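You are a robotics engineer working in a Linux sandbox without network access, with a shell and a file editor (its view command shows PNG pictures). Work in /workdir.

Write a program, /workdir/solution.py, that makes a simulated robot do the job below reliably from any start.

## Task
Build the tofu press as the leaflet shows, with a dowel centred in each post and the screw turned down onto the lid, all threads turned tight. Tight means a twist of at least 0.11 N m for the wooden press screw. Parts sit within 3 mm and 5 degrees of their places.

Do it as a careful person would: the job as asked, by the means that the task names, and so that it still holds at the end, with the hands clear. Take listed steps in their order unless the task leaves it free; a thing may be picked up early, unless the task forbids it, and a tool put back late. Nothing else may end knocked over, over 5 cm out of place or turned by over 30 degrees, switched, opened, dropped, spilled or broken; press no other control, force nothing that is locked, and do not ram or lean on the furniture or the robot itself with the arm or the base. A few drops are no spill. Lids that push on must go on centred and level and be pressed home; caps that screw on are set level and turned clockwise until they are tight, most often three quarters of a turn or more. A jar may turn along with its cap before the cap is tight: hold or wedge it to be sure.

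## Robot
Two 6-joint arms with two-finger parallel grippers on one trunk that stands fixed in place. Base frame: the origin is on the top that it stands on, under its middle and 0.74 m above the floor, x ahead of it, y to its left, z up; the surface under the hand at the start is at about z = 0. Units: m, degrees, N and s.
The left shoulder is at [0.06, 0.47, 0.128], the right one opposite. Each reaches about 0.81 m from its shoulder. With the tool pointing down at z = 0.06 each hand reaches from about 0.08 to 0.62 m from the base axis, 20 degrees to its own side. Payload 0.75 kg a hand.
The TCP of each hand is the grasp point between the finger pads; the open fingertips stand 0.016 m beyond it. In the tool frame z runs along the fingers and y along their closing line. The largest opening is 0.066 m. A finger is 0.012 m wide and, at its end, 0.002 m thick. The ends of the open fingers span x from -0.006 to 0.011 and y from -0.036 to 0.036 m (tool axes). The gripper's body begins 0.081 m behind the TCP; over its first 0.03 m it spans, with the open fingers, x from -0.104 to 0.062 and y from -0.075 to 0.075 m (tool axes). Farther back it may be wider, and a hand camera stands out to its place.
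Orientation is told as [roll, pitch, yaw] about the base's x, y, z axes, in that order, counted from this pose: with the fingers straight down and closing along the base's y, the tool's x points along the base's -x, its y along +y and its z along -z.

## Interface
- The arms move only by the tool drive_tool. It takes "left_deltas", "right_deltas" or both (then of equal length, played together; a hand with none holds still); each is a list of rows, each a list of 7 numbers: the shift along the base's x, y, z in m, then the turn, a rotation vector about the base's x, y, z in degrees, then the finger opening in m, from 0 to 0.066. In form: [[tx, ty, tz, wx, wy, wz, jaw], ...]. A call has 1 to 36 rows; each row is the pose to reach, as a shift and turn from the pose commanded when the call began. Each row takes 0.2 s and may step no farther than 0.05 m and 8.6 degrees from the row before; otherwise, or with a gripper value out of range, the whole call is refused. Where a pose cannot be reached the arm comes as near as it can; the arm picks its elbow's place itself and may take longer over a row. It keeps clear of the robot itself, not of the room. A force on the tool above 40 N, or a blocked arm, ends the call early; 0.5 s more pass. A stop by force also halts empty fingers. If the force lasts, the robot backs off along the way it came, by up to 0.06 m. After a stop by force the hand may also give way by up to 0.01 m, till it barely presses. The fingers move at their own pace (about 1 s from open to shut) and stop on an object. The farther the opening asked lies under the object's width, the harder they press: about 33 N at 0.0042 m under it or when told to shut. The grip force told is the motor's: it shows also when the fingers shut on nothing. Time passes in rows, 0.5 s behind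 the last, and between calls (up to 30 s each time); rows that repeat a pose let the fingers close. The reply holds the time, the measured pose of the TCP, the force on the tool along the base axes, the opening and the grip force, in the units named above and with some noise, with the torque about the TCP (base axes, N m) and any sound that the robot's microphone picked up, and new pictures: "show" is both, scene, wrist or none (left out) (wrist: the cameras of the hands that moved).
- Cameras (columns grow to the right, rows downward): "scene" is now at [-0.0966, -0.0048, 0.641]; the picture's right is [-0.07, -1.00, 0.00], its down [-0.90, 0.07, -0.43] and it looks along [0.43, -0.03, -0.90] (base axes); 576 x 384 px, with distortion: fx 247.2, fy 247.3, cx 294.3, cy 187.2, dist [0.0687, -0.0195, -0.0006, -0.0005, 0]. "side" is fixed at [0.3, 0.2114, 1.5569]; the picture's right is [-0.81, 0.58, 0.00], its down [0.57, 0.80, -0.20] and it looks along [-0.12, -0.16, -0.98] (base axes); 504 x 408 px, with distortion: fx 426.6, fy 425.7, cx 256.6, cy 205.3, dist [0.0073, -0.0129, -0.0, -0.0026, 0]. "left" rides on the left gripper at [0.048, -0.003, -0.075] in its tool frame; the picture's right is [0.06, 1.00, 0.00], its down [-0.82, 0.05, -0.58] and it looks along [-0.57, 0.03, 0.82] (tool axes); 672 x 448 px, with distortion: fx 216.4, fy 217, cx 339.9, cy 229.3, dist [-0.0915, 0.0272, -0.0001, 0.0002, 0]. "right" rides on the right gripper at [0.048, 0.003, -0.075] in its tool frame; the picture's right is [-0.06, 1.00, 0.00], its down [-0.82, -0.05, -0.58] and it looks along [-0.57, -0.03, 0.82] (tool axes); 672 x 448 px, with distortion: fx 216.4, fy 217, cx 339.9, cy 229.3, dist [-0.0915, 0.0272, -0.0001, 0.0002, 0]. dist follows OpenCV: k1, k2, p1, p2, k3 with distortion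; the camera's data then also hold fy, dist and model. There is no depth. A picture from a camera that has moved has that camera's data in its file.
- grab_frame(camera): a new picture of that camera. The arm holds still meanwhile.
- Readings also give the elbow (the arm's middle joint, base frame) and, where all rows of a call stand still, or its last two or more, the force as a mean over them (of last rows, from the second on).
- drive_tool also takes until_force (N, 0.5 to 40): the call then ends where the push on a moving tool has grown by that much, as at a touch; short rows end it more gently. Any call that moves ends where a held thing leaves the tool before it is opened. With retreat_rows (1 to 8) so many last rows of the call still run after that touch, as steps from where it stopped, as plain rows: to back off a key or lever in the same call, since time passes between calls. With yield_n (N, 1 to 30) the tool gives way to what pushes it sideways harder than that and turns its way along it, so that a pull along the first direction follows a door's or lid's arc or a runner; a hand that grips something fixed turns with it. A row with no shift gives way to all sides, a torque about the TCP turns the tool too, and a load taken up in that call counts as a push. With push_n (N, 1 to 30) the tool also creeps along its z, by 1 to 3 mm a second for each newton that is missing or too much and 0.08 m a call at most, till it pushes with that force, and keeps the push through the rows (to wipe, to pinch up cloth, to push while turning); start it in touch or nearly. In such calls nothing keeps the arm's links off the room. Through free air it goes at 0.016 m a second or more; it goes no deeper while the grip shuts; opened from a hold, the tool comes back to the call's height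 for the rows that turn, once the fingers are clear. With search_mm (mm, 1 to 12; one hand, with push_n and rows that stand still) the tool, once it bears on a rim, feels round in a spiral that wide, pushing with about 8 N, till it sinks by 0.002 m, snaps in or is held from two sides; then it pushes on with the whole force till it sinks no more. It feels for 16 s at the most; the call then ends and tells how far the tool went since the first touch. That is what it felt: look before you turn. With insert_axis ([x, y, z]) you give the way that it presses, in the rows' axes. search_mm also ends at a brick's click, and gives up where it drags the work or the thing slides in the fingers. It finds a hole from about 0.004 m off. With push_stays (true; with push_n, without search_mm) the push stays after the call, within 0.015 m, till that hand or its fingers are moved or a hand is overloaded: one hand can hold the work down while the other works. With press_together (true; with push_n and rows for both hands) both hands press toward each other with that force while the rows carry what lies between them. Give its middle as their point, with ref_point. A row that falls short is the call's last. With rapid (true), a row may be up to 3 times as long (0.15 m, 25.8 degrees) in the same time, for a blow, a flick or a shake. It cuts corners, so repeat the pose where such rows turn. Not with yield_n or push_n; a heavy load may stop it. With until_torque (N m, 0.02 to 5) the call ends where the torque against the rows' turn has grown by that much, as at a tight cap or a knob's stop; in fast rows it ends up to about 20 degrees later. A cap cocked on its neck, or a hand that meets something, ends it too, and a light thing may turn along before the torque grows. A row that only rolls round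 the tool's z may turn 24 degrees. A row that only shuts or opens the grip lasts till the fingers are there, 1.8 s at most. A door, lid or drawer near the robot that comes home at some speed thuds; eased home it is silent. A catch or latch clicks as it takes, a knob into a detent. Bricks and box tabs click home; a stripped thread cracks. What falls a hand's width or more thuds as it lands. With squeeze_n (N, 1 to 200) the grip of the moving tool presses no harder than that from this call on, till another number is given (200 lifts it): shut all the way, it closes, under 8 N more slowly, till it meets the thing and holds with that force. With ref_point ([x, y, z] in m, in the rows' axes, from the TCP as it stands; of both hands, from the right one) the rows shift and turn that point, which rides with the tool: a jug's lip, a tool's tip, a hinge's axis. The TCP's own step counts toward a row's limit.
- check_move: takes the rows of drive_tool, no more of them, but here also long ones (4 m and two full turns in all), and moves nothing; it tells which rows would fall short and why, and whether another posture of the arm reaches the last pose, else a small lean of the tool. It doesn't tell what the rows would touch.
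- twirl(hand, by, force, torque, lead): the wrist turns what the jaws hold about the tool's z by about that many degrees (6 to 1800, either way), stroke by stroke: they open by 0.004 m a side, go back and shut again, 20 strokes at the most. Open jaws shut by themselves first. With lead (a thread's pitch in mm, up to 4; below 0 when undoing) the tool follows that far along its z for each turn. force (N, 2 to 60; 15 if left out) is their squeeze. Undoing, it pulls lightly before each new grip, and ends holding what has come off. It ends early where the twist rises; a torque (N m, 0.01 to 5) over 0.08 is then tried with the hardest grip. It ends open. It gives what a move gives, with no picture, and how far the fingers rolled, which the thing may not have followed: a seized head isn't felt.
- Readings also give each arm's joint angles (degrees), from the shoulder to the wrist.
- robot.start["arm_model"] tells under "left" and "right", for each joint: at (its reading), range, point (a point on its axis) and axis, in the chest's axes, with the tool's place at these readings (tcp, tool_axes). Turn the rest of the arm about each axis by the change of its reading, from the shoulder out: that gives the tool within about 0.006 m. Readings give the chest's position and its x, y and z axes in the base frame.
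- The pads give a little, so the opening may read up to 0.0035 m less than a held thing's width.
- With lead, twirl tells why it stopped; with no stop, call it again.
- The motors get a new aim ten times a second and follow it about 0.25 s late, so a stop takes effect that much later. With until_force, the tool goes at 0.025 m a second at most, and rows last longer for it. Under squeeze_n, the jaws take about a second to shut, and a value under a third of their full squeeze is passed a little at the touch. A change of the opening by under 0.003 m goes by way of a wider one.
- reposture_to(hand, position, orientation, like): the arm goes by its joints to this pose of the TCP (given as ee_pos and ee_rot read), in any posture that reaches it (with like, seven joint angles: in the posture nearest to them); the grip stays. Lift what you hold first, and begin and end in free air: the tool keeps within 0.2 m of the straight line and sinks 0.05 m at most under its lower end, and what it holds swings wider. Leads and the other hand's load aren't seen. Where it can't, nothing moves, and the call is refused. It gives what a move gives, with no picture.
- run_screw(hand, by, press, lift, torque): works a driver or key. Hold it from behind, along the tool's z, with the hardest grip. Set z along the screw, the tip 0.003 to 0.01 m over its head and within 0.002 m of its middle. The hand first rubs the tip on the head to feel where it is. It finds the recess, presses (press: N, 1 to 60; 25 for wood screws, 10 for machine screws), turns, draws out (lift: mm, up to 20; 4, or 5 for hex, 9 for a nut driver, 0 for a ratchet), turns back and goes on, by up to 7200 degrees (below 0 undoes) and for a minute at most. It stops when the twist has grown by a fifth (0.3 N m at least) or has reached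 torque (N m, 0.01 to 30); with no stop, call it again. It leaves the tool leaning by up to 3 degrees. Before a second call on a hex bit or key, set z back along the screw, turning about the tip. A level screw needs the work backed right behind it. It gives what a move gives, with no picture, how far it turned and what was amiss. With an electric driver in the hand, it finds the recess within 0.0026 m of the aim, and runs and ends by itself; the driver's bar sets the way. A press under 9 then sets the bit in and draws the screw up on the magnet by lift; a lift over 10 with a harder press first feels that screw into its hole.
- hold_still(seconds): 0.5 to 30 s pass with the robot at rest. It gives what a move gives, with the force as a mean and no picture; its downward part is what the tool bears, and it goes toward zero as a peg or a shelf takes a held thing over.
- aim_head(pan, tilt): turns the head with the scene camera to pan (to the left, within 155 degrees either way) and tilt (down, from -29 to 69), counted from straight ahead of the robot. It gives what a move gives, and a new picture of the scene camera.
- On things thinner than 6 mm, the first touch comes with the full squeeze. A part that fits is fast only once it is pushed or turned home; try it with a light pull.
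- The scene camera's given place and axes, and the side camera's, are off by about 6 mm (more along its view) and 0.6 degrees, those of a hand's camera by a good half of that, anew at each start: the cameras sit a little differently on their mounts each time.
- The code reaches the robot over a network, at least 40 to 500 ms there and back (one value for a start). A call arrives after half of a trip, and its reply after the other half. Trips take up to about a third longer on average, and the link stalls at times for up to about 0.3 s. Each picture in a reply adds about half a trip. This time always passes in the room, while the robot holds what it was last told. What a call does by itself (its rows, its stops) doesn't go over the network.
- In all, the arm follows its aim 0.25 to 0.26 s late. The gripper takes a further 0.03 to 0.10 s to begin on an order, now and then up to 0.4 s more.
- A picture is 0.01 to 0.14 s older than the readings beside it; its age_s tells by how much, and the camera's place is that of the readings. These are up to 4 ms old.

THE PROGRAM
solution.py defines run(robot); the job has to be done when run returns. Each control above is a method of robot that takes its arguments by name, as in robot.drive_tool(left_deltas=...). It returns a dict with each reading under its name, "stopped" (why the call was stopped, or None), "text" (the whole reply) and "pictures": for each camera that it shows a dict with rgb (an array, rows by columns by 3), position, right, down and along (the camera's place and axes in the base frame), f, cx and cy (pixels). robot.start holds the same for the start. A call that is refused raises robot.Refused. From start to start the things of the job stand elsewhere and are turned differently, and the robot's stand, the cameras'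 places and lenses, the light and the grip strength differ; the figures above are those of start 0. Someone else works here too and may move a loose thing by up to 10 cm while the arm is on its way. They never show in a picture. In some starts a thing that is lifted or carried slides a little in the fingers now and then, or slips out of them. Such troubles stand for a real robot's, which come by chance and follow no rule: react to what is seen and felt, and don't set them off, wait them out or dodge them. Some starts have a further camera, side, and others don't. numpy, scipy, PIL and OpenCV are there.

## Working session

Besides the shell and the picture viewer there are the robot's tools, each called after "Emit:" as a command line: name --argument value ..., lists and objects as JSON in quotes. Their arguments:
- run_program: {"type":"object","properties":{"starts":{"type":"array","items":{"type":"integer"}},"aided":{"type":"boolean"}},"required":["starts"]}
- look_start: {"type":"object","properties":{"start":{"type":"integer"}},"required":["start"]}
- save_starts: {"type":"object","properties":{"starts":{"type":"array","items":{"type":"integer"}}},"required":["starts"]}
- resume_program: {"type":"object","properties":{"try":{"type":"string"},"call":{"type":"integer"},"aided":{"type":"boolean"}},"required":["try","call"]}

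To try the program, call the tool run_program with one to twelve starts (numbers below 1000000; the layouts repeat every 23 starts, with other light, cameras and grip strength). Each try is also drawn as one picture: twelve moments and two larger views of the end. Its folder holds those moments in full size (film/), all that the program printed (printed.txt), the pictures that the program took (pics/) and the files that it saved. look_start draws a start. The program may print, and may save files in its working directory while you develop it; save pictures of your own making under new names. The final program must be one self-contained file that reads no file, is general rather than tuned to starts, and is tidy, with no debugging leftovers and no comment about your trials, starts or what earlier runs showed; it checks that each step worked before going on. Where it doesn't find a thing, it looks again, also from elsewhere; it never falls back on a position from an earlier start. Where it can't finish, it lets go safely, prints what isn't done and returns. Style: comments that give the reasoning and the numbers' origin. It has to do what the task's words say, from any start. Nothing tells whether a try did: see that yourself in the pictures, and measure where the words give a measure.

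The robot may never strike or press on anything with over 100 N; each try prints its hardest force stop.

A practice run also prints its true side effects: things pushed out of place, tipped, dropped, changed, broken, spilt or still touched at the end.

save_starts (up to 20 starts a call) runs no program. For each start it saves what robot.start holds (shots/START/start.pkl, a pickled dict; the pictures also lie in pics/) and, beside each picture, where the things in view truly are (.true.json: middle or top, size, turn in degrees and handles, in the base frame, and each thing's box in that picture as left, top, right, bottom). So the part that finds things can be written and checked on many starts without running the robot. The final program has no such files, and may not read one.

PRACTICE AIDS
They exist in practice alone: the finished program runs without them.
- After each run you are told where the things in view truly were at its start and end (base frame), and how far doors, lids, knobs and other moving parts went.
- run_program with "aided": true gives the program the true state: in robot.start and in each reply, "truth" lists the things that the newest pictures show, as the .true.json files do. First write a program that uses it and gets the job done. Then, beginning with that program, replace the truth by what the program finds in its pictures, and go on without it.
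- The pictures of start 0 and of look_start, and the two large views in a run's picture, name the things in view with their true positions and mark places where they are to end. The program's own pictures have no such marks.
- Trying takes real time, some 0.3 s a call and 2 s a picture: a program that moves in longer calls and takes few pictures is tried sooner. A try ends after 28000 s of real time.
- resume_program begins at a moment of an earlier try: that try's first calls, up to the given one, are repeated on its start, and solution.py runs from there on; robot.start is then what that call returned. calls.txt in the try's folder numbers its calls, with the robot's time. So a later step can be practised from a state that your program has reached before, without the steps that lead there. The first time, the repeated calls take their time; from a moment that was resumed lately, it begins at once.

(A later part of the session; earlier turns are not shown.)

```bash
cd /workdir; cat dev/p6_*.py
```

```text
# ---------------------------------------------------------------- finding things

# Where each material lies in the plane of hues, counted from the table's: shade and blur draw it out to a line.
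HUES = {PALE: [(0.09, 0.07), (0.24, 0.35)], YELLOW: [(0.07, 0.17), (0.2, 0.52)],
        RED: [(0.12, -0.16), (0.35, 0.03), (0.5, 0.2)], BROWN: [(0.05, -0.11), (0.25, 0.06), (0.32, 0.35)],
        BLUE: [(-0.26, -0.29), (-0.14, -0.2)], TABLE: [(-0.005, -0.02), (0.03, 0.08)],
        PAPER: [(-0.025, -0.08), (-0.04, -0.14)]}


def hue_table():
    hues = np.mgrid[-1:1:0.01, -1:1:0.01].transpose(1, 2, 0) + 0.005
    lines = [np.vstack([np.linspace(a, b, 20) for a, b in zip(line, line[1:])]) for line in HUES.values()]
    # The materials differ less in the first number than in the second.
    distances = [cKDTree(line * (1.6, 1)).query(hues * (1.6, 1))[0] for line in lines]
    return np.array(list(HUES), np.uint8)[np.argmin(distances, 0)]


MATERIALS = hue_table()


def materials(view):
    """Each pixel's material. What is dark and not wood is the robot or deep shade, and tells nothing."""
    if not hasattr(view, "materials"):
        hue, light = chroma(view.rgb)
        index = np.clip((hue - view.arm.white + 1) * 100, 0, 199).astype(int)
        view.materials = MATERIALS[index[..., 0], index[..., 1]]
        dark = light < np.percentile(light[~view.hidden], 90) - 1.0
        view.materials[view.hidden | dark & (view.materials > BLUE)] = UNKNOWN
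    return view.materials


def behind_sheet(leaflet, eye, points):
    """Which points the leaflet's sheet hides from the eye."""
    to_sheet = inv(leaflet.T @ pose(0.0065 * Z, -60 * DEG * Y))
    eye, points = apply(to_sheet, eye), apply(to_sheet, points)
    meet = eye + (points - eye) * (eye[2] / (eye[2] - points[:, 2:] + 1e-9))
    return (eye[2] * points[:, 2] < 0) & (np.abs(meet[:, 0] - 0.145) < 0.156) & (np.abs(meet[:, 1]) < 0.215)


def votes(views, points, give_up=np.inf, leaflet=None):
    """For each point, how much of the evidence is for each material; near cameras count for more.

    A point with more than `give_up` of evidence against wood isn't looked at any further.
    """
    tally = np.zeros((len(points), UNKNOWN + 1), np.float32)
    index = np.arange(len(points))
    for view in views:
        pixels, seen = view.project(points[index])
        if leaflet:
            seen &= ~behind_sheet(leaflet, view.T[:3, 3], points[index])
        weight = np.minimum(1, 0.35 ** 2 / ((points[index[seen]] - view.T[:3, 3]) ** 2).sum(1)) ** 1.5
        tally[index[seen], view.at(materials(view), pixels[seen])] += weight
        index = index[tally[index, BLUE:UNKNOWN].sum(1) < give_up]
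    return tally[:, :UNKNOWN]


def best_rectangle(evidence, grid, halves, yaws, rim=0.02):
    """Where on a map a rectangle has the most evidence inside it and the least on a rim around it."""
    cell = grid[1, 0, 0] - grid[0, 0, 0]
    reach = math.ceil((math.hypot(*halves) + rim) / cell)
    u, v = np.mgrid[-reach:reach + 1, -reach:reach + 1] * cell

    def match(yaw):
        c, s = math.cos(yaw), math.sin(yaw)
        beyond = np.maximum(np.abs(c * u + s * v) - halves[0], np.abs(c * v - s * u) - halves[1])
        kernel = (2 * np.clip(0.5 - beyond / cell, 0, 1) - (beyond < rim)).astype(np.float32)
        score = cv2.filter2D(evidence.astype(np.float32), -1, kernel, borderType=cv2.BORDER_CONSTANT) / np.abs(kernel).sum()
        return score.max(), yaw, score.argmax()

    rough = max(map(match, yaws))[1]
    score, yaw, index = max(map(match, rough + np.arange(-4, 5) * DEG))
    return score, pose(grid.reshape(-1, 3)[index], yaw * Z)


def table_grid(x, y, z, cell):
    return np.mgrid[x[0]:x[1]:cell, y[0]:y[1]:cell, z:z + 1e-6][..., 0].transpose(1, 2, 0)


def find_boards(views):
    """The two blue boards (300 x 260 mm, top at 10 mm), as poses of their middles."""
    grid = table_grid((0, 0.7), (-0.66, 0.66), 0.01, 0.004)
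    tally = votes(views, grid.reshape(-1, 3))
    evidence = ((tally[:, BLUE] - tally[:, TABLE]) / (tally[:, BLUE] + tally[:, TABLE] + 0.3)).reshape(grid.shape[:2])
    boards = []
    for _ in range(2):
        score, T = best_rectangle(evidence, grid, (0.15, 0.13), np.arange(0, 180, 8) * DEG)
        if score > 0.4:
            boards.append(T)
            evidence[(np.abs(apply(inv(T), grid)[..., :2]) < (0.16, 0.14)).all(-1)] = -1
    return boards


def find_leaflet(views):
    """The leaflet, or None where it isn't seen."""
    grid = table_grid((0.3, 0.8), (-0.5, 0.5), 0, 0.004)
    tally = votes(views, grid.reshape(-1, 3))
    # Shaded paper can have the table's hue, but bare table never has a fifth of its votes for paper.
    paper, total = tally[:, PAPER], tally[:, BLUE:].sum(1)
    evidence = np.clip((paper - 0.15 * total) / (0.15 * total + 0.05), -1, 1).reshape(grid.shape[:2])
    # Whatever lies behind the leaflet looks like paper too, so only a 100 mm strip along its front is matched.
    evidence[np.cumsum(evidence > 0.3, axis=0) * 0.004 > 0.1] = 0
    score, T = best_rectangle(evidence, grid, (0.05, 0.21), np.arange(-40, 41, 8) * DEG)
    if score < 0.25:
        return None
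    fits = []
    for aside in (0, -0.015, 0.015, -0.03, 0.03):
        sheet = Body(T @ pose([-0.05, aside, 0]), leaflet_shape())
        fit = Fit(views, [sheet], [Tie(sheet, None, sheet.T, spread((15, 15, 1), (0.1, 0.1, 2)))], reaches=(12, 6, 3))
        fits.append((fit.weakest(sheet), sheet))
    return max(fits, key=lambda pair: pair[0])[1]


def depth_in(shape, points):
    """How far points in a part's frame lie outside its boxes; below zero they are inside."""
    beyond = np.abs(points[..., None, :] - shape.centres) - shape.halves
    return np.linalg.norm(np.maximum(beyond, 0), axis=-1) + np.minimum(beyond.max(-1), 0)


class Hull:
    """The space that looks like wood from every camera, by colour: roughly the parts, and a bit more."""

    CELL = 0.005

    def __init__(self, views, low, high, taken, leaflet):
        self.low = np.array(low)
        layers = []
        for z in np.arange(low[2], high[2], self.CELL):
            grid = table_grid((low[0], high[0]), (low[1], high[1]), z, self.CELL)
            tally = votes(views, grid.reshape(-1, 3), 1.2, leaflet)
            total = tally.sum(1, keepdims=True)
            wood = tally[:, :BLUE].sum(1, keepdims=True) / (total + 0.08)
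            layer = np.clip((wood - 0.55) / 0.3, 0, 1) * np.minimum(tally[:, :BLUE] / (0.5 * total + 1e-6), 1)
            layers.append(layer.reshape(*grid.shape[:2], BLUE))
        self.field, self.views = np.stack(layers, 2), views
        self.cells = tuple(np.argwhere(self.field.max(-1) > 0).T)
        self.points, self.wood = self.low + np.transpose(self.cells) * self.CELL, self.field[self.cells]
        self.fresh = np.array([view.sees(self.points, None, ()) for view in views])
        self.seen = self.fresh.sum(0)
        for body in taken:
            self.clear(body)

    def clear(self, body):
        """Takes away a known body, and most of the space that looks like wood only because the body is behind it."""
        self.wood[depth_in(body.shape, apply(inv(body.T), self.points)).min(-1) < 0.005] = 0
        for view, fresh in zip(self.views, self.fresh):
            index, eye = np.flatnonzero(fresh & self.wood.any(1)), view.T[:3, 3]
            fresh[index] = ~blocked(eye, eye + 3 * (self.points[index] - eye), body, 0.003)
        self.field[self.cells] = self.wood * np.clip(self.fresh.sum(0) / (0.35 * self.seen + 1e-6), 0.1, 1)[:, None]

    def guesses(self, shape, count):
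        """Poses that put the part's inside on its own colours and its surroundings on none, best first."""
        chance = np.random.default_rng(0)
        size = shape.size
        cloud = chance.uniform(-size - 0.012, size + 0.012, (20000, 3))
        depth = depth_in(shape, cloud)
        inner = np.flatnonzero(depth.min(1) < 0)[:70]
        outer = np.flatnonzero((depth.min(1) > 0.006) & (depth.min(1) < 0.012))[:90]
        points, colours = cloud[np.r_[inner, outer]], shape.colours[depth[np.r_[inner, outer]].argmin(1)]
        weights = np.r_[np.full(len(inner), 1 / len(inner)), np.full(len(outer), -0.6 / len(outer))].astype(np.float32)
        soft = ndimage.gaussian_filter(self.field, (0.5, 0.5, 0.5, 0))
        strides = np.array(soft.strides[:3]) // soft.itemsize

        def score(places, rots):
            """Several places on the grid with one turn, or as many places as turns."""
            cells = (places - self.low) / self.CELL
            whole = np.rint(cells).astype(int)
            rest = (cells - whole)[..., None, :] if rots.ndim == 3 else 0
            steps = np.rint(points @ np.swapaxes(rots, -1, -2) / self.CELL + rest).astype(int) @ strides + colours
            reach = (np.abs(rots[..., 2, :]) * size).sum(-1)
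            sunk = np.minimum(places[..., 2] - reach + 0.004, 0)
            return soft.take((whole @ strides)[..., None] + steps, mode="clip") @ weights + 20 * sunk

        index = np.argwhere(ndimage.maximum_filter(self.field[..., np.unique(shape.colours)].max(-1), 2) > 0.5)
        places = self.low + self.CELL * index[(index % 2 == 0).all(1)]
        if not len(places):
            return []
        seeds = []
        for tip in shape.stances:
            rots = [turn(yaw * Z) @ turn(tip) for yaw in np.arange(0, 180, 12) * DEG]
            scores = np.array([score(places, rot) for rot in rots])
            for _ in range(count):
                r, p = np.unravel_index(scores.argmax(), scores.shape)
                seeds.append(pose(places[p], rots[r]))
                scores[:, np.linalg.norm(places - places[p], axis=1) < 0.04] = -1
        found = []
        for T in seeds:
            for scale in (1.5, 1.2, 1, 0.7, 0.7, 0.5, 0.3):
                twists = chance.normal(size=(150, 6)) * spread(5, 6) * scale
                scores = score(T[:3, 3] + twists[:, :3], Rotation.from_rotvec(twists[:, 3:]).as_matrix() @ T[:3, :3])
                T = nudged(T, twists[np.argsort(-scores)[:12]].mean(0))
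            found.append((scores.max(), T))
        # Upright is by far the likeliest stance, so its guesses are always kept.
        rest = sorted(found[count:], key=lambda pair: -pair[0])[:2 * count]
        return [T for value, T in found[:count] + rest if value > 0.1]


def colour_match(view, body, others):
    """Of a grid of points inside the part that the camera should see: how many show its colour, and how many there are."""
    shape = body.shape
    points = (shape.centres[:, None] + shape.halves[:, None] * np.mgrid[-0.7:0.8:0.7, -0.7:0.8:0.7, -0.7:0.8:0.7].reshape(3, -1).T)
    points = apply(body.T, points.reshape(-1, 3))
    seen = view.sees(points, None, others)
    shown = view.at(materials(view), view.project(points[seen])[0])
    return np.isin(shown, shape.colours).sum(), (shown != UNKNOWN).sum()


def best_views(views, place, count):
    """The nearest pictures that show a place."""
    clear = [view for view in views if view.sees(place[None], None, ())[0]]
    return sorted(clear, key=lambda view: norm(view.T[:3, 3] - place))[:count]


class Sighting:
    """A part fitted from a guess: its pose, how well edges and colours agree (0 to 1), and how much edge it explains."""

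    def __init__(self, views, shape, guess, others, deviations=spread(10, 8), reaches=(8, 4, 2)):
        body = Body(guess, shape)
        near = [other for other in others if norm(other.T[:3, 3] - guess[:3, 3]) < 0.3]
        fit = Fit(views, [body], [Tie(body, None, guess, deviations)], near, reaches)
        count = fit.support(body)[1]
        right, seen = np.sum([colour_match(view, body, near) for view in views] + [(0, 1)], axis=0)
        self.T, self.views = body.T, views
        self.quality = fit.quality(body) * min(1, right / seen / 0.85)
        if apply(body.T, shape.points)[:, 2].min() < -0.006:
            self.quality = 0
        # A part upside down shows much the same edges, but is far less likely.
        count *= 1 + 0.3 * (body.T[2, 2] > 0.9)
        self.merit = (self.quality - 0.45) * count if self.quality > 0.45 else self.quality - 0.45


def improve(best, shape, others):
    """Tries a fit's look-alikes: the part turned over, slid along its length or rolled about it."""
    chance, length = np.random.default_rng(0), np.eye(3)[shape.size.argmax()]
    turns = [math.pi * X, math.pi * Y] + [math.pi / 2 * Z] * int(shape.size[2] > 0.6 * shape.size.max())
    for _ in range(5):
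        # A turned part keeps its bulk in place, which isn't the middle of its box.
        starts = [best.T @ pose(shape.bulk, rot) @ pose(-shape.bulk) for rot in turns]
        if best.quality < 0.75:
            starts += [best.T @ pose(k * 0.012 * length) for k in (-2, -1, 1, 2)]
            starts += [best.T @ pose(rot=k * 25 * DEG * length) for k in (-1, 1)]
            starts += [nudged(best.T, chance.normal(size=6) * spread(6, 8)) for _ in range(3)]
        rival = max((Sighting(best.views, shape, T, others) for T in starts), key=lambda sighting: sighting.merit)
        if rival.merit < best.merit + 0.05 * abs(best.merit):
            break
        best = rival
    return best


def best_sighting(views, shape, guesses, others):
    """The best fit that the guesses lead to, or None."""
    first = [Sighting(best_views(views, T[:3, 3], 6), shape, T, others) for T in guesses]
    found = []
    for sighting in sorted(first, key=lambda sighting: -sighting.quality)[:6]:
        found.append(improve(sighting, shape, others))
        if found[-1].quality > 0.62:
            break
    return max(found, key=lambda sighting: sighting.quality, default=None)
```

```bash
cd /workdir; cat dev/p7_*.py
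```

```text
# ---------------------------------------------------------------- planning

# Balls that cover the gripper in the tool's frame (x, y, z, radius in mm): the rail, the bracket opposite the camera,
# the camera and the motors. They follow the spans that are given for it and its looks in the pictures.
HAND = np.array([(0, 52, -94, 24), (0, -52, -94, 24), (0, 22, -94, 28), (0, -22, -94, 28), (-48, 0, -106, 24),
                 (-82, 0, -104, 25), (48, 0, -78, 15), (38, 0, -102, 24), (0, 0, -135, 38), (0, 0, -180, 38)]) * 1e-3
FINGER_BALLS = np.array([(3.5, 1.5, 11.5, 4.5), (3, 3.5, 3, 6.5), (2, 6, -9, 10), (0, 11, -27, 15), (-3, 13, -52, 21),
                         (5, 28, -52, 16)]) * 1e-3
TIPS = np.array([0.0035, 0, 0.015])
BACK_OFF = 0.06


def balls(arm, q, opening):
    """The balls' middles and radii for postures; the fingers' come first."""
    T, elbow, wrist = forward(arm.shoulder, arm.true_joints(q))
    own = np.vstack([(FINGER_BALLS + [0, opening / 2, 0, 0]) * [1, k, 1, 1] for k in (-1, 1)] + [HAND])
    # The upper arm runs straight up to a corner, and from there 60 mm forward to the elbow.
    joints = arm.true_joints(q)
    upper = 0.3 * (spin(Z, joints[:, 0]) @ spin(Y, joints[:, 1]))[..., 2]
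    links = [wrist + f * (elbow - wrist) for f in np.linspace(0, 1, 7)] + [arm.shoulder + f * upper for f in (1, 0.8, 0.6)]
    middles = np.concatenate([own[:, :3] @ np.swapaxes(T[:, :3, :3], 1, 2) + T[:, None, :3, 3], np.stack(links, 1)], 1)
    return middles, np.r_[own[:, 3], [0.036] * 6, 0.048, 0.04, 0.04, 0.04]


def distance(points, radii, bodies, most=0.04):
    """For each row of balls, the least distance to the bodies, up to `most`."""
    least = np.full(points.shape[:-1], most)
    for body in bodies:
        local, shape = apply(inv(body.T), points), body.shape
        reach = np.broadcast_to(radii + shape.ROUND, least.shape)
        near = (np.maximum(local - shape.high, shape.low - local).max(-1) < most + reach)
        if near.any():
            least[near] = np.minimum(least[near], depth_in(shape, local[near]).min(-1) - reach[near])
    return least.min(-1)


def carried(shape, poses):
    return shape.skin @ np.swapaxes(poses[:, :3, :3], 1, 2) + poses[:, None, :3, 3]


class Grasp:
    """A way to hold a part: the tool's pose in the part's frame. Only a firm grasp will do for fitting the part."""

    def __init__(self, tips, closing, way, width, cost, firm, room):
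        rot = np.c_[np.cross(closing, way), closing, way]
        self.T, self.width, self.cost, self.firm = pose(tips - rot @ TIPS, rot), width, cost, firm
        self.opening = min(width + 2 * room, OPEN)


def grasps(shape, closing, width, spots, tilts, firm=True, cost=0.0, room=9):
    """Grasps from above with the fingertips at the spots (mm), leaning by the tilts about the closing line."""
    found = []
    for (rank, spot), tilt, sign in itertools.product(enumerate(spots), tilts, (1, -1)):
        grasp = Grasp(np.array(spot) * 1e-3, sign * closing, turn(closing * tilt * DEG) @ -Z, width * 1e-3,
                      cost + 0.15 * rank + firm * abs(tilt) / 100, firm, room * 1e-3)
        if distance(apply(grasp.T, HAND[:, :3]), HAND[:, 3], [Body(np.eye(4), shape)]) > 0.005:
            found.append(grasp)
    return found


class Part(Body):
    """A part of the press. `seat` is its pose in the base's frame once it is fitted, `grip` in the tool's while held."""

    def __init__(self, name, shape, ways):
        super().__init__(None, shape)
        self.name, self.grasps, self.seat, self.grip, self.place = name, ways, None, None, np.eye(4)

    def level(self):
        """A dowel's roll about its axis can't be seen, so its z is counted as up."""
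        if self.name == "dowel" and self.T is not None:
            axis = self.T[:3, 1]
            across = unit(np.cross(axis, Z))
            self.T = pose(self.T[:3, 3], np.c_[across, axis, np.cross(across, axis)])


def make_parts():
    """The base and the other parts, each kind under its name."""
    leans, around = (0, -15, 15, -30, 30, -45, 45), range(-135, 136, 15)
    base, long, short, lid = base_shape(), long_shape(), short_shape(), lid_shape()
    post, beam, dowel, screw = post_shape(), beam_shape(), dowel_shape(), screw_shape()
    # The base is dragged by the strip between a groove and its side.
    strip = [(x, y, 16.5) for x in (0, -30, 30, -60, 60) for y in (-67.9, 67.9)]
    # Flat faces touch the pads only at the tips, so those go low on a side, near the edge that has to find its groove.
    low = [(0, 0, -3), (20, 0, -3), (-20, 0, -3)]
    # A post would swivel about the closing line when its foot is pushed in, unless that line runs along the push.
    kinds = {"long side": (long, 2, grasps(long, Y, 10, low, leans[:5])),
             "short side": (short, 2, grasps(short, Y, 10, low, leans[:5])),
             "lid": (lid, 1, grasps(lid, X, 39.4, [(0, 0, 15)], leans) + grasps(lid, Y, 34.6, [(0, 0, 15)], leans)
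                     + grasps(lid, X, 39.4, [(0, 0, 22)], around, False) + grasps(lid, Y, 34.6, [(0, 0, 22)], around, False)),
             "post": (post, 2, grasps(post, X, 26, [(0, 0, 42), (0, 0, 15)], leans + (-60, 60))
                      + grasps(post, X, 26, [(0, 0, 15), (0, 0, -25)], around, False)
                      + grasps(post, Y, 40, [(0, 0, 15), (0, 0, -10), (0, 0, -38), (0, 0, -75)], around, False)),
             "beam": (beam, 1, grasps(beam, Y, 44, [(0, 0, -9)], leans) + grasps(beam, Y, 44, [(0, 0, -5)], leans, cost=0.5, room=4)),
             "dowel": (dowel, 2, grasps(dowel, X, 10, [(0, y, -6) for y in (-8, 8, -30, 30)], leans, room=6)),
             "screw": (screw, 1, sum((grasps(screw, turn(k * 60 * DEG * Z) @ Y, 38.8, [(0, 0, 21)], leans[:3])
                                      + grasps(screw, turn(k * 60 * DEG * Z) @ Y, 38.8, [(0, 0, 27)], around, False)
                                      for k in range(3)), []))}
    parts = {name: [Part(name, shape, ways) for _ in range(count)] for name, (shape, count, ways) in kinds.items()}
    return Part("base", base, grasps(base, Y, 34.3, strip, leans[:5], room=3.5)), parts


class Planner:
    """Knows where everything is, and finds ways for the arms between it all."""

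    def __init__(self, robot):
        self.arms = [Arm(robot, "left"), Arm(robot, "right")]
        self.base, self.kinds = make_parts()
        self.parts = sum(self.kinds.values(), [])
        self.fixtures, self.boards, self.leaflet = [Body(np.eye(4), room_shape())], [], None
        self.kept_free = []
        self.chance = np.random.default_rng(0)

    def solids(self, *without):
        return [body for body in self.fixtures + [self.base] + self.parts
                if body.T is not None and body not in without and not any(arm.held is body for arm in self.arms)]

    def loose(self):
        return [part for part in self.parts if part.seat is None]

    def clearance(self, arm, q, opening, without=(), load=False):
        """For each posture, how far the arm, and its load if asked, is from the table, the things and the other arm."""
        middles, radii = balls(arm, q, opening)
        solids, other = self.solids(*without), self.arms[arm is self.arms[0]]
        # The table counts for less, since its height is known better than anything else.
        least = np.minimum(distance(middles, radii, solids), (middles[..., 2] - radii).min(1) + 0.003)
        theirs, their_radii = balls(other, other.q[None], other.jaw)
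        points = [(middles, radii)]
        if load:
            skin = carried(arm.held.shape, arm.tool_at(q) @ arm.held.grip)
            least = np.minimum.reduce([least, distance(skin, 0.0, solids), skin[..., 2].min(1)])
            points.append((skin[:, ::5], 0.01))
        for spots, sizes in points:
            apart = np.linalg.norm(spots[:, :, None] - theirs[0], axis=-1) - their_radii
            least = np.minimum(least, (apart.min(2) - sizes).min(1) - 0.01)
        return least

    def route(self, arm, goal, margin=0.02):
        """Postures to swing through to the goal, straight if possible, else by way of one or two higher ones."""
        def room(*corners):
            legs = [np.linspace(a, b, 2 + int(np.abs(b - a).max() / (2.5 * DEG))) for a, b in zip(corners, corners[1:])]
            q = np.vstack(legs)
            # Close to either end, the way needn't be wider than that end is.
            places = arm.tool_at(q)[:, :3, 3]
            wanted = np.minimum.reduce([np.full(len(q), margin)] + [
                at - 0.002 + 0.2 * np.linalg.norm(places - place, axis=1) for at, place in zip(ends, ends_at)])
            return all((self.clearance(arm, q[k::4], arm.jaw, load=load) >= wanted[k::4]).all() for k in range(min(4, len(q))))

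        load = arm.held is not None
        ends = self.clearance(arm, np.array([arm.q, goal]), arm.jaw, load=load)
        ends_at = arm.tool_at(np.array([arm.q, goal]))[:, :3, 3]
        if room(arm.q, goal):
            return [goal]
        ways = []
        for k in range(400):
            fractions = np.sort(self.chance.uniform(-0.1, 1.1, 1 + k % 2).clip(0, 1))
            corners = arm.q + fractions[:, None] * (goal - arm.q) + self.chance.normal(size=(len(fractions), 6)) * k / 15 * DEG
            # Leaning the upper arm back and opening the elbow raises the hand.
            corners += self.chance.uniform(0.1, 1) * np.array([0, -20, -12, 0, 25, 0]) * DEG * (0.5 + k / 200)
            corners = np.clip(corners, LOWEST, HIGHEST)
            ways.append((np.abs(np.diff(np.vstack([arm.q, corners, goal]), axis=0))[:, :5].sum(), list(corners) + [goal]))
        for _, corners in sorted(ways, key=lambda way: way[0]):
            if room(arm.q, *corners):
                return corners
        raise Trouble(f"the {arm.name} arm has no free way")

    def rate(self, arm, ways, poses, part, back=BACK_OFF):
        """How well each grasp suits a part that passes through the poses, the hand coming or going at the last one.

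        The rating is from 0 to 2, for room in the joints and around the hand, or -inf where it can't be done.
        """
        tools = np.array([[T @ way.T for T in poses] + [poses[-1] @ way.T @ pose(-f * back * Z) for f in (0.5, 1)]
                          for way in ways])
        q = arm.joints_for(tools)
        slack = np.where(np.abs(q - q[:, :1]).max((1, 2)) < 70 * DEG, leeway(q).min(1), -1)
        rating = np.full(len(ways), -np.inf)
        for opening in {way.opening for way in ways}:
            index = np.flatnonzero((slack > 1 * DEG) & [way.opening == opening for way in ways])
            if len(index):
                room = self.clearance(arm, q[index].reshape(-1, 6), opening, [part]).reshape(len(index), -1).min(1)
                merit = np.sqrt(np.minimum(slack[index] / (20 * DEG), 1)) + np.sqrt(np.clip(room / 0.015, 0, 1))
                rating[index] = np.where(room > 0.001, merit, -np.inf)
        return rating

    def lift_for(self, part, T):
        """The way a part comes free from where it lies: straight up, or aslant from under something."""
        solids, skin = self.solids(part, *self.boards), carried(part.shape, T[None])
        at_rest = distance(skin, 0.0, solids)[0]
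        lifts = [0.04 * Z] + [0.05 * turn(a * Z) @ unit([1, 0, rise]) for rise in (1, 0.4) for a in np.arange(8) * math.pi / 4]
        rooms = [distance(skin + np.linspace(0.1, 1, 6)[:, None, None] * lift, 0.0, solids) for lift in lifts]
        merits = [(room.min() > min(at_rest, 0.003) - 0.002) * min(room[-1], 0.012) + 0.002 * (k == 0) for k, room in enumerate(rooms)]
        return lifts[int(np.argmax(merits))]

    def rate_resting(self, arm, ways, part, T, lift=0.04 * Z):
        return self.rate(arm, ways, [shifted(T, lift), T], part)

    def direct(self, parts, paths):
        """The best (rating, part, arm, grasp, path) that takes one of the parts to the end of one of the paths."""
        best = (-np.inf,)
        for part, arm in itertools.product(parts, self.arms):
            ways = [way for way in part.grasps if way.firm]
            here = self.rate_resting(arm, ways, part, part.T, self.lift_for(part, part.T)) - [way.cost for way in ways]
            for path in paths if here.max() > -np.inf else ():
                rating = here + 1.5 * self.rate(arm, ways, path, part)
                best = max(best, (rating.max(), part, arm, ways[rating.argmax()], path), key=lambda plan: plan[0])
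        return best if best[0] > -np.inf else None

    def free_spots(self, part, stance):
        """Poses in which the part would rest clear of everything, on the table or wholly on a board, in random order."""
        solids, foot = self.solids(part, *self.boards), -apply(pose(rot=stance), part.shape.skin)[:, 2].min()
        for margin in np.linspace(0.04, 0.015, 40):
            draws = self.chance.uniform((0.05, -0.56, -math.pi), (0.6, 0.56, math.pi), (200, 3))
            poses = np.array([pose([x, y, foot], turn(yaw * Z) @ stance) for x, y, yaw in draws])
            skins = carried(part.shape, poses)
            good = (skins[..., 0].min(1) > -0.03) & (np.abs(skins[..., 1]).max(1) < 0.58)
            for bodies, least in ((self.kept_free, 0.012), (solids, margin)):
                good[good] = distance(skins[good], 0.0, bodies, 0.05) > least
            for T, skin in zip(poses[good], skins[good, None]):
                if distance(skin, 0.0, self.boards)[0] > 0.01:
                    yield T
                for board in self.boards:
                    if (np.abs(apply(inv(board.T), skin[0])[:, :2]) < (0.143, 0.123)).all():
                        if distance(skin + 0.021 * Z, 0.0, [board])[0] > 0.01:
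                            yield shifted(T, 0.01 * Z)

    def stopover(self, part, paths):
        """The best (rating, part, arm, grasp, path) that sets the part down where it can be taken on from.

        Where none is found, it is set down as it lies, somewhere with more room around it.
        """
        lift = self.lift_for(part, part.T)
        here = {arm: self.rate_resting(arm, part.grasps, part, part.T, lift) - [way.cost for way in part.grasps] for arm in self.arms}
        firm = [way for way in part.grasps if way.firm]
        there = {arm: np.max([self.rate(arm, firm, path, part) for path in paths], 0) - [way.cost for way in firm]
                 for arm in self.arms}
        up = np.eye(3)[np.abs(part.T[2, :3]).argmax()]
        up = up * np.sign(part.T[2, :3] @ up)
        lying = turn(unit(np.cross(up, Z)) * math.pi / 2) if abs(up[2]) < 1 else turn(X * math.pi * (up[2] < 0))
        for stance, onward in ((np.eye(3), True), (lying, False)):
            plans = []
            for T in itertools.islice(self.free_spots(part, stance), 250):
                for arm in self.arms:
                    index = np.flatnonzero(here[arm] > -np.inf)
                    if not len(index):
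                        continue
                    rating = here[arm][index] + self.rate_resting(arm, [part.grasps[k] for k in index], part, T)
                    if rating.max() == -np.inf:
                        continue
                    if onward:
                        then = max((there[other] + self.rate_resting(other, firm, part, T)).max() for other in self.arms)
                    else:
                        then = np.isfinite(self.rate_resting(arm, part.grasps, part, T)).sum() / 10
                    rating += then - 2 * norm(T[:3, 3] - part.T[:3, 3])
                    if then > -np.inf:
                        plans.append((rating.max(), part, arm, part.grasps[index[rating.argmax()]], [shifted(T, 0.04 * Z), T]))
                if len(plans) >= 25:
                    break
            if plans:
                return max(plans, key=lambda plan: plan[0])
        return None

    def choose_site(self):
        """Where to build. Only near (0.25, 0) do both arms reach all of the press, the right one with its fingers
        upright as the screw needs; lengthwise along x, the posts' ways in lie between the boards."""
        lanes = block_shape(((-130, 130), (-85, 85), (5, 30)), ((-168, 168), (-24, 24), (5, 160)))
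        sites = sorted(itertools.product(np.arange(0.23, 0.3, 0.005), np.arange(-0.06, 0.08, 0.005), np.arange(-20, 21, 4) * DEG),
                       key=lambda site: norm(np.subtract(site, (0.25, -0.005, 0)) * (1, 1, 0.08)))
        for x, y, yaw in sites:
            if distance(carried(lanes, pose([x, y, 0], yaw * Z)[None]), 0.0, self.fixtures)[0] > 0.008:
                return pose([x, y, 0.02], yaw * Z)
        raise Trouble("there is no room to build in")

    def base_ways(self, site):
        """Poses along which the base could slide to the site past the fixed things, shortest way first."""
        start = np.r_[self.base.T[:2, 3], yaw_of(self.base.T)]
        turn_by = (yaw_of(site) - start[2] + math.pi / 2) % math.pi - math.pi / 2
        ways = []
        for by, k in itertools.product((turn_by, turn_by - math.copysign(math.pi, turn_by)), range(40)):
            end = np.r_[site[:2, 3], start[2] + by]
            via = start + (end - start) * self.chance.uniform(0, 1, 3) + self.chance.normal(size=3) * (0.02, 0.02, 0)
            corners = [start, via if k else (start + end) / 2, end]
            lengths = [norm((b - a) * (1, 1, 0.15)) for a, b in zip(corners, corners[1:])]
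            steps = np.vstack([np.linspace(a, b, 2 + int(n / 0.01))[1:] for a, b, n in zip(corners, corners[1:], lengths)])
            ways.append((sum(lengths), np.array([pose([x, y, 0.02], yaw * Z) for x, y, yaw in np.vstack([start, steps])])))
        for _, poses in sorted(ways, key=lambda way: way[0]):
            if not self.in_the_way(poses, self.fixtures, 0.008):
                yield poses

    def in_the_way(self, poses, bodies, margin):
        """The bodies that the sliding base would come near, or nearer than it is."""
        skin = carried(self.base.shape, poses)
        skin = skin[:, (np.abs(self.base.shape.skin[:, :2]) > (0.12, 0.075)).any(1)]
        rooms = [(body, distance(skin, 0.0, [body])) for body in bodies]
        return [body for body, room in rooms if room.min() < min(margin, room[0] - 0.001)]

    def drag_plan(self, poses):
        """The (arm, grasp, poses) that take the base farthest along a way in one hold."""
        best = (0,)
        for arm, way in itertools.product(self.arms, self.base.grasps):
            start = self.rate_resting(arm, [way], self.base, poses[0], 0 * Z)[0]
            if start == -np.inf:
                continue
            q = arm.joints_for(poses @ way.T)
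            good = (leeway(q) > 3 * DEG) & (self.clearance(arm, q, way.opening, [self.base]) > 0.008)
            good[1:] &= np.abs(np.diff(q, axis=0)).max(1) < 20 * DEG
            count = int(np.argmin(np.r_[good, False]))
            if count > 1:
                end = self.rate_resting(arm, [way], self.base, poses[count - 1], 0 * Z)[0]
                best = max(best, (10 * count / len(poses) + start + end - way.cost, arm, way, poses[:count]), key=lambda plan: plan[0])
        return best[1:] or None
```

```bash
cd /workdir; cat dev/p8_*.py
```

```text
# ---------------------------------------------------------------- looking, taking and letting go

# The left hand's survey: the camera's place, the spot of the table that it looks at, and the heading of the picture's
# top in degrees. The right hand's is its mirror image. Together they show every spot of the table from several sides.
SURVEY = [((0.30, 0.16, 0.38), (0.30, 0.02), -90), ((0.42, 0.20, 0.36), (0.30, 0.06), -150),
          ((0.30, 0.36, 0.36), (0.30, 0.08), -90), ((0.17, 0.18, 0.36), (0.30, 0.05), 0),
          ((0.20, 0.25, 0.38), (0.15, 0.22), 0), ((0.20, 0.36, 0.38), (0.20, 0.27), -90),
          ((0.27, 0.38, 0.40), (0.32, 0.33), 0), ((0.38, 0.30, 0.38), (0.52, 0.32), 0),
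          ((0.44, 0.44, 0.34), (0.44, 0.36), -90), ((0.30, 0.50, 0.38), (0.32, 0.46), -90)]
# Right fits reach a quality of 0.7 to 0.9, wrong ones stay under 0.56.
DOUBTFUL, FOUND, SURE = 0.45, 0.56, 0.72


def gaze(arm, eye, spot, heading):
    """The tool's pose that shows a spot in the upper half of the picture, clear of the fingers."""
    sight, level = unit(np.subtract(spot, eye)), turn(heading * Z) @ X
    across = -unit(level - sight * (level @ sight))
    rot = np.c_[across, np.cross(sight, across), sight] @ turn(8 * DEG * Y)
    return pose(eye - rot @ arm.mount[:3, 3], rot)


def hand_body(arm, T):
    """A gripper as something that hides things from the other hand's camera."""
    own = np.vstack([(FINGER_BALLS + [0, arm.width / 2, 0, 0]) * [1, k, 1, 1] for k in (-1, 1)] + [HAND]) * 1e3
    return Body(T, block_shape(*([(c - 0.9 * ball[3], c + 0.9 * ball[3]) for c in ball[:3]] for ball in own)))


def about(point, deviations):
    """The covariance of a pose whose deviations are given for a point that lies this far from its origin."""
    lever = np.eye(6)
    lever[:3, 3:] = skew(point)
    return lever @ np.diag(deviations ** 2) @ lever.T


class Worker(Planner):
    """Keeps the planner's picture of the table true, and moves parts."""

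    def __init__(self, robot):
        super().__init__(robot)
        self.robot, self.calibrated = robot, False

    def other(self, arm):
        return self.arms[arm is self.arms[0]]

    def fitted(self):
        return [part for part in self.parts if part.seat is not None]

    def go(self, arm, T):
        arm.swing(self.route(arm, arm.joints_for(T)))

    def park(self, *arms):
        for arm in arms or self.arms:
            arm.jaw = arm.jaw if arm.held else OPEN
            home = pose([0.33, 0.44 * arm.side, 0.32], DOWN)
            if norm(gap(arm.tool, home)[:3]) > 0.02:
                self.go(arm, home)

    def survey(self):
        """Pictures of the whole table, and from them the place of everything."""
        views = []
        self.park()
        for arm in self.arms:
            for eye, spot, heading in SURVEY:
                mirror = np.array([1, arm.side, 1])
                jitter = self.chance.uniform(-0.02, 0.02, 3) * self.calibrated
                try:
                    self.go(arm, gaze(arm, eye * mirror + jitter, (*spot, 0.03) * mirror, heading * arm.side * DEG))
                    views.append(arm.look())
                except Trouble as trouble:
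                    print("a picture is left out:", trouble)
            self.park(arm)
        if not self.calibrated:
            for arm in self.arms:
                own = [view for view in views if view.arm is arm]
                find_mount(arm, own[1::3])
                arm.white = table_colour(own)
            for view in views:
                view.place()
        before = self.base.T
        good = calibrate(self.arms, views, self.base)
        if any(sum(view.arm is arm for view in good) < 2 for arm in self.arms):
            raise Trouble("the base isn't seen by both hands")
        if before is not None and before[:3, 0] @ self.base.T[:3, 0] < 0:
            self.base.T = self.base.T @ pose(rot=math.pi * Z)
        self.calibrated = True
        self.find_all(views)

    def find_all(self, views):
        boards = [T @ pose(rot=math.pi * Z * (T[1, 0] > 0)) for T in find_boards(views)]
        self.boards = [Body(T, rack_board_shape() if T[1, 3] > 0 else cradle_board_shape()) for T in boards]
        self.leaflet = find_leaflet(views) or self.leaflet
        self.fixtures[1:] = self.boards + [self.leaflet] * bool(self.leaflet)
        for part in self.fitted():
            part.T = self.base.T @ part.seat
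        known = [self.base] + self.fixtures[3:]
        for part in sorted(self.parts, key=lambda part: part.seat is None):
            if part.T is not None:
                others = [body for body in [self.base] + self.parts if body.T is not None and body is not part]
                sighting = Sighting(best_views(views, part.T[:3, 3], 6), part.shape, part.T, others, spread(3, 2), (4, 2))
                if sighting.quality > (FOUND + 0.05 if part.seat is None else 0.4):
                    part.T = sighting.T
                    known.append(part)
                else:
                    part.T = part.seat = None
        missing = [part for part in self.parts if part.T is None]
        if missing:
            hull = Hull(views, (0, -0.64, 0.002), (0.72, 0.64, 0.2), known + self.fixtures[:1], self.leaflet)
            # Big parts first: what is left of the wood then shows the small ones.
            for part in sorted(missing, key=lambda part: -part.shape.size.max() - (part.name == "lid") / 15):
                sighting = best_sighting(views, part.shape, hull.guesses(part.shape, 3), known)
                log("found", part.name, sighting and (round(sighting.quality, 2), sighting.T[:3, 3] * 1e3, sighting.T[2, :3]))  #DBG
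                if sighting and sighting.quality > FOUND:
                    part.T = sighting.T
                    known.append(part)
                    hull.clear(part)
        for part in self.loose():
            part.level()

    def search(self, views, shown, ties, others, starts):
        """Fits the first tie's part or camera from its believed pose, and from others round about if that doesn't do.

        What else is tied starts out moved along with it. Returns the quality of the best fit.
        """
        tie, bodies = ties[0], [tie.body for tie in ties]
        believed, best = np.array([body.T for body in bodies]), (-1, None)
        frame = np.kron(np.eye(2), np.eye(3) if tie.parent is None else tie.parent.T[:3, :3])
        twists = self.chance.multivariate_normal(np.zeros(6), np.linalg.inv(tie.weight), starts) @ frame.T
        for k, twist in enumerate(twists):
            for body, T in zip(bodies, nudged(believed[0], twist * np.clip((k - 1) / 4, 0, 1.5)) @ inv(believed[0]) @ believed):
                body.T = T
            fit = Fit(views, shown, ties, others, (12, 6, 3, 2) if k else (5, 3, 2))
            # What moves together agrees in any place, and so says nothing about the place.
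            fit.edges = [edges for edges in fit.edges if edges.view not in bodies or edges.body not in bodies]
            # A fit far from the belief has to be clearly better than a near one.
            miss = tie.miss()[0]
            merit = fit.quality() - 0.03 * math.sqrt(miss @ tie.weight @ miss)
            best = max(best, (merit, [body.T for body in bodies]), key=lambda pair: pair[0])
            if best[0] > SURE - 0.012 * k:
                break
        for body, T in zip(bodies, best[1] if best[0] > DOUBTFUL else believed):
            body.T = T
        self.starts = k  #DBG
        return best[0]

    def spot(self, arm, part):
        """Finds a loose part in a new picture, relative to the hand that is about to take it."""
        view, before = arm.look(), part.T
        tie = Tie(part, None, part.T, spread((5, 5, 2), (1.5, 1.5, 4)))
        quality = self.search([view], [part], [tie], self.solids(part, *self.fixtures), 24)
        log("spot", part.name, round(quality, 2), mm(gap(part.T, before))); show("spot", [view], [part])  #DBG
        if quality < DOUBTFUL:
            part.T = None
            raise Trouble(f"the {part.name} isn't where it was")
        part.level()

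    def grip_tie(self, arm, view):
        """The pads set a held part's place along the closing line; across it the part may slide and swivel."""
        part, nominal, to_camera = arm.held, inv(arm.grasp.T), inv(arm.mount)
        slide = gap(part.grip @ pose(apply(arm.grasp.T, TIPS)), nominal @ pose(apply(arm.grasp.T, TIPS)))
        believed = pose(TIPS + slide[:3] * (1, 0, 1), slide[4] * Y) @ pose(-TIPS) @ nominal
        axes = np.kron(np.eye(2), to_camera[:3, :3])
        doubt = about(TIPS - believed[:3, 3], spread((3, 0.5, 3), (1, 3, 0.8)))
        return Tie(part, view, to_camera @ believed, axes @ doubt @ axes.T)

    def check_hold(self, arm):
        part = arm.held
        # The pads give, and splay towards the hand, so that the opening may read well under the part's width.
        if not max(arm.grasp.width - 0.009, 0.004) < arm.width < arm.grasp.width + 0.003:
            log("width", arm.width)  #DBG
            part.T = arm.held = None
            raise Trouble(f"the {part.name} isn't in the hand")
        part.T = arm.tool @ part.grip

    def see_grip(self, arm):
        """Finds how the part lies in the hand."""
        view, part = arm.look(), arm.held
        self.check_hold(arm)
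        quality = self.search([view], [part], [self.grip_tie(arm, view)], [], 16)
        log("grip", part.name, round(quality, 2), mm(gap(inv(arm.tool) @ part.T, part.grip)), arm.width); show("grip", [view], [part])  #DBG
        part.grip = inv(arm.tool) @ part.T

    def measure(self, arm, *watchers):
        """Fits the press, and the part in the hand if any, to new pictures; the poses are relative to this arm's hand.

        A watcher is placed by the press, a held part by its own hand's camera, and that hand by all that shows
        it against the press. Then all is fitted together. Returns that fit.
        """
        base, parts, held = self.base, self.fitted(), [arm.held] * bool(arm.held)
        press, views = [base] + parts, [arm.look()]
        base.T = pose([*base.T[:2, 3], 0.02], yaw_of(base.T) * Z)
        for part in parts:
            part.T = base.T @ part.seat

        def camera_tie(view):
            return Tie(view, None, view.T, about(base.T[:3, 3] - view.T[:3, 3], spread((5, 5, 2.5), (0.5, 0.5, 1.5))))

        if held:
            self.check_hold(arm)
        for watcher in watchers:
            view = watcher.look()
            view.T, view.screens = nudged(view.T, watcher.bias), [hand_body(arm, arm.tool)]
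            quality = self.search([view], press, [camera_tie(view)], held, 30)
            log("  fit watcher", round(quality, 2), self.starts, mm(gap(view.T, watcher.tool @ watcher.mount)))  #DBG
            if quality > FOUND:
                views.append(view)
            else: show("lost", [view], press)  #DBG
        own = views[0]
        grips = [self.grip_tie(arm, own) for _ in held]
        if held:
            quality = self.search([own], held, grips, press, 16)
            log("  fit held", round(quality, 2), self.starts, mm(gap(inv(arm.tool) @ arm.held.T, arm.held.grip)))  #DBG
        quality = self.search(views, press + held, [camera_tie(own)] + grips, [], 30)
        log("  fit own", round(quality, 2), self.starts, mm(gap(own.T, arm.tool @ arm.mount)))  #DBG
        if quality < DOUBTFUL:
            show("lost", views, press + held)  #DBG
            raise Trouble("the press isn't where it was")
        back = arm.tool @ arm.mount @ inv(own.T)
        for body in press + held + views:
            body.T = back @ body.T
        level = pose([*base.T[:2, 3], 0.02], yaw_of(base.T) * Z)
        ties = [Tie(base, None, level, spread((3, 3, 2), (0.4, 0.4, 1)))] + [Tie(view, None, view.T, spread(4, 1)) for view in views[1:]]
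        ties += [Tie(part, base, part.seat, spread((1, 1, 0.7), 0.7)) for part in parts]
        fit = Fit(views, press + held, ties + grips, reaches=(4, 2))
        log("  fit", *[f"{b.name[:5]} {fit.quality(b):.2f}/" + "+".join(str(int(fit.support(b, v)[1])) for v in views) for b in press + held]); show("fit", views, press + held)  #DBG
        for view in views[1:]:
            view.arm.bias = gap(level @ inv(base.T) @ view.T, view.arm.tool @ view.arm.mount)
        for part in parts:
            part.seat = inv(base.T) @ part.T
        for part in held:
            part.grip = inv(arm.tool) @ part.T
        return fit

    def watch(self, arm, part, grip, poses):
        """Puts the other hand where its camera best shows a part against the press, at the last of the poses through
        which this hand will take it. Returns the watchers: that hand or none."""
        watcher, T, press = self.other(arm), poses[-1], [self.base] + [each for each in self.fitted() if each is not part]
        tools = []
        for bearing, rise, reach, roll, drop in itertools.product(range(0, 360, 20), (15, 30, 50), (0.17, 0.23),
                                                                  (0, -60, 60, -120, 120), (0, 0.5)):
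            eye = T[:3, 3] + reach * turn(bearing * DEG * Z) @ turn(-rise * DEG * Y) @ X
            tools.append(gaze(watcher, eye, T[:3, 3] * (1, 1, 1 - drop), (bearing + 180 + roll) * DEG))
        q, now = watcher.joints_for(np.array(tools)), arm.q
        q = q[leeway(q) > 4 * DEG]
        working = [each @ inv(grip) @ pose(-back * Z) for each in poses for back in (0, BACK_OFF)]
        for arm.q in [now, *arm.joints_for(np.array(working))]:
            q = q[self.clearance(watcher, q, OPEN) > 0.025] if len(q) else q
        arm.q = now
        moving = [Body(each, part.shape) for each in poses]
        q = q[distance(*balls(watcher, q, OPEN), moving) > 0.025] if len(q) else q

        def knowledge(view, tool):
            """What a camera would tell of the press and of the part."""
            view.T, bodies = tool @ view.arm.mount, press + moving[-1:]
            each = [Edges(view, body, bodies, 0).information(T[:3, 3]) for body in bodies]
            return sum(each[:-1]) + np.diag(1 / spread(30, 10) ** 2), each[-1] + np.diag(1 / spread(30, 10) ** 2)

        def joined(a, b):
            return np.linalg.inv(np.linalg.inv(a) + np.linalg.inv(b))

        own, view = joined(*knowledge(copy.copy(arm.view), T @ inv(grip))), copy.copy(watcher.view)
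        view.screens = [hand_body(arm, T @ inv(grip))]
        q = self.chance.permutation(q)[:90]
        # A turn counts by how far it moves a point 80 mm out.
        doubts = [np.diag(np.linalg.inv(0.3 * own + joined(*knowledge(view, watcher.tool_at(each))))) @ np.repeat([1, 0.08 ** 2], 3)
                  for each in q]
        for k in np.argsort(doubts)[:4]:
            try:
                watcher.jaw, watcher.bias = OPEN, np.zeros(6)
                watcher.swing(self.route(watcher, q[k]))
                log("watch", len(q), round(doubts[k] ** 0.5 * 1e3, 2), q[k] / DEG)  #DBG
                return [watcher]
            except Trouble:
                pass
        return []

    def take_hold(self, part, arm, grasp, see):
        """Goes to a part, finds it again from near by with `see`, and shuts the fingers on it."""
        arm.jaw = grasp.opening
        self.go(arm, part.T @ grasp.T @ pose(-BACK_OFF * Z))
        for _ in range(3):
            see()
            if norm((inv(part.T @ grasp.T) @ arm.tool)[:2, 3]) < 0.005:
                break
            arm.line(part.T @ grasp.T @ pose(-BACK_OFF * Z))
        arm.line(part.T @ grasp.T @ pose(-0.022 * Z))
        see()
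        arm.line(part.T @ grasp.T, 0.006)
        log("at grasp", part.name, mm(gap(inv(part.T @ grasp.T) @ arm.tool, np.eye(4))))  #DBG
        arm.grip(0)
        arm.held, arm.grasp, part.grip = part, grasp, inv(grasp.T)
        self.check_hold(arm)

    def pick(self, part, arm, grasp):
        self.take_hold(part, arm, grasp, lambda: self.spot(arm, part))
        arm.line(shifted(arm.tool, self.lift_for(part, part.T)), 0.008)
        self.see_grip(arm)

    def carry(self, arm, T):
        self.go(arm, T @ inv(arm.held.grip))
        self.check_hold(arm)

    def steer(self, arm, T, pace=0.006, pressing=False):
        arm.line(T @ inv(arm.held.grip), pace, pressing)

    def let_go(self, arm):
        part = arm.held
        arm.relax()
        arm.grip(arm.grasp.opening)
        part.T, arm.held = arm.tool @ part.grip, None
        arm.line(arm.tool @ pose(-BACK_OFF * Z), 0.008)

    def set_down(self, arm, T):
        part = arm.held
        self.carry(arm, shifted(T, 0.03 * Z))
        self.see_grip(arm)
        self.steer(arm, shifted(T, -0.003 * Z))
        self.let_go(arm)
        part.T = T
        self.spot(arm, part)

    def drag(self, arm, grasp, poses):
        """Slides the base along poses, with the held side just eased off the table."""
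        base = self.base
        self.take_hold(base, arm, grasp, lambda: self.measure(arm))
        start, tool = poses[0], arm.tool
        # What the last look changed is spread over the way, so that it still ends at its goal.
        error = gap(tool, start @ grasp.T)
        path = [shifted(nudged(T @ grasp.T, error * (1, 1, 0, 0, 0, 0) * (1 - k / len(poses)) + error * (0, 0, 1, 0, 0, 0)), 0.0015 * Z)
                for k, T in enumerate(poses)]
        try:
            # The base's drag holds the soft arm about 10 mm back, so the way is drawn out by the step before its end.
            arm.follow(arm.joints_for(np.array(path + [nudged(path[-1], 0.8 * gap(path[-1], path[-2]))])))
        finally:
            base.T, arm.held = arm.tool @ base.grip, None
            arm.relax()
            arm.grip(grasp.opening)
            arm.line(arm.tool @ pose(-BACK_OFF * Z), 0.008)
        self.measure(arm)
```

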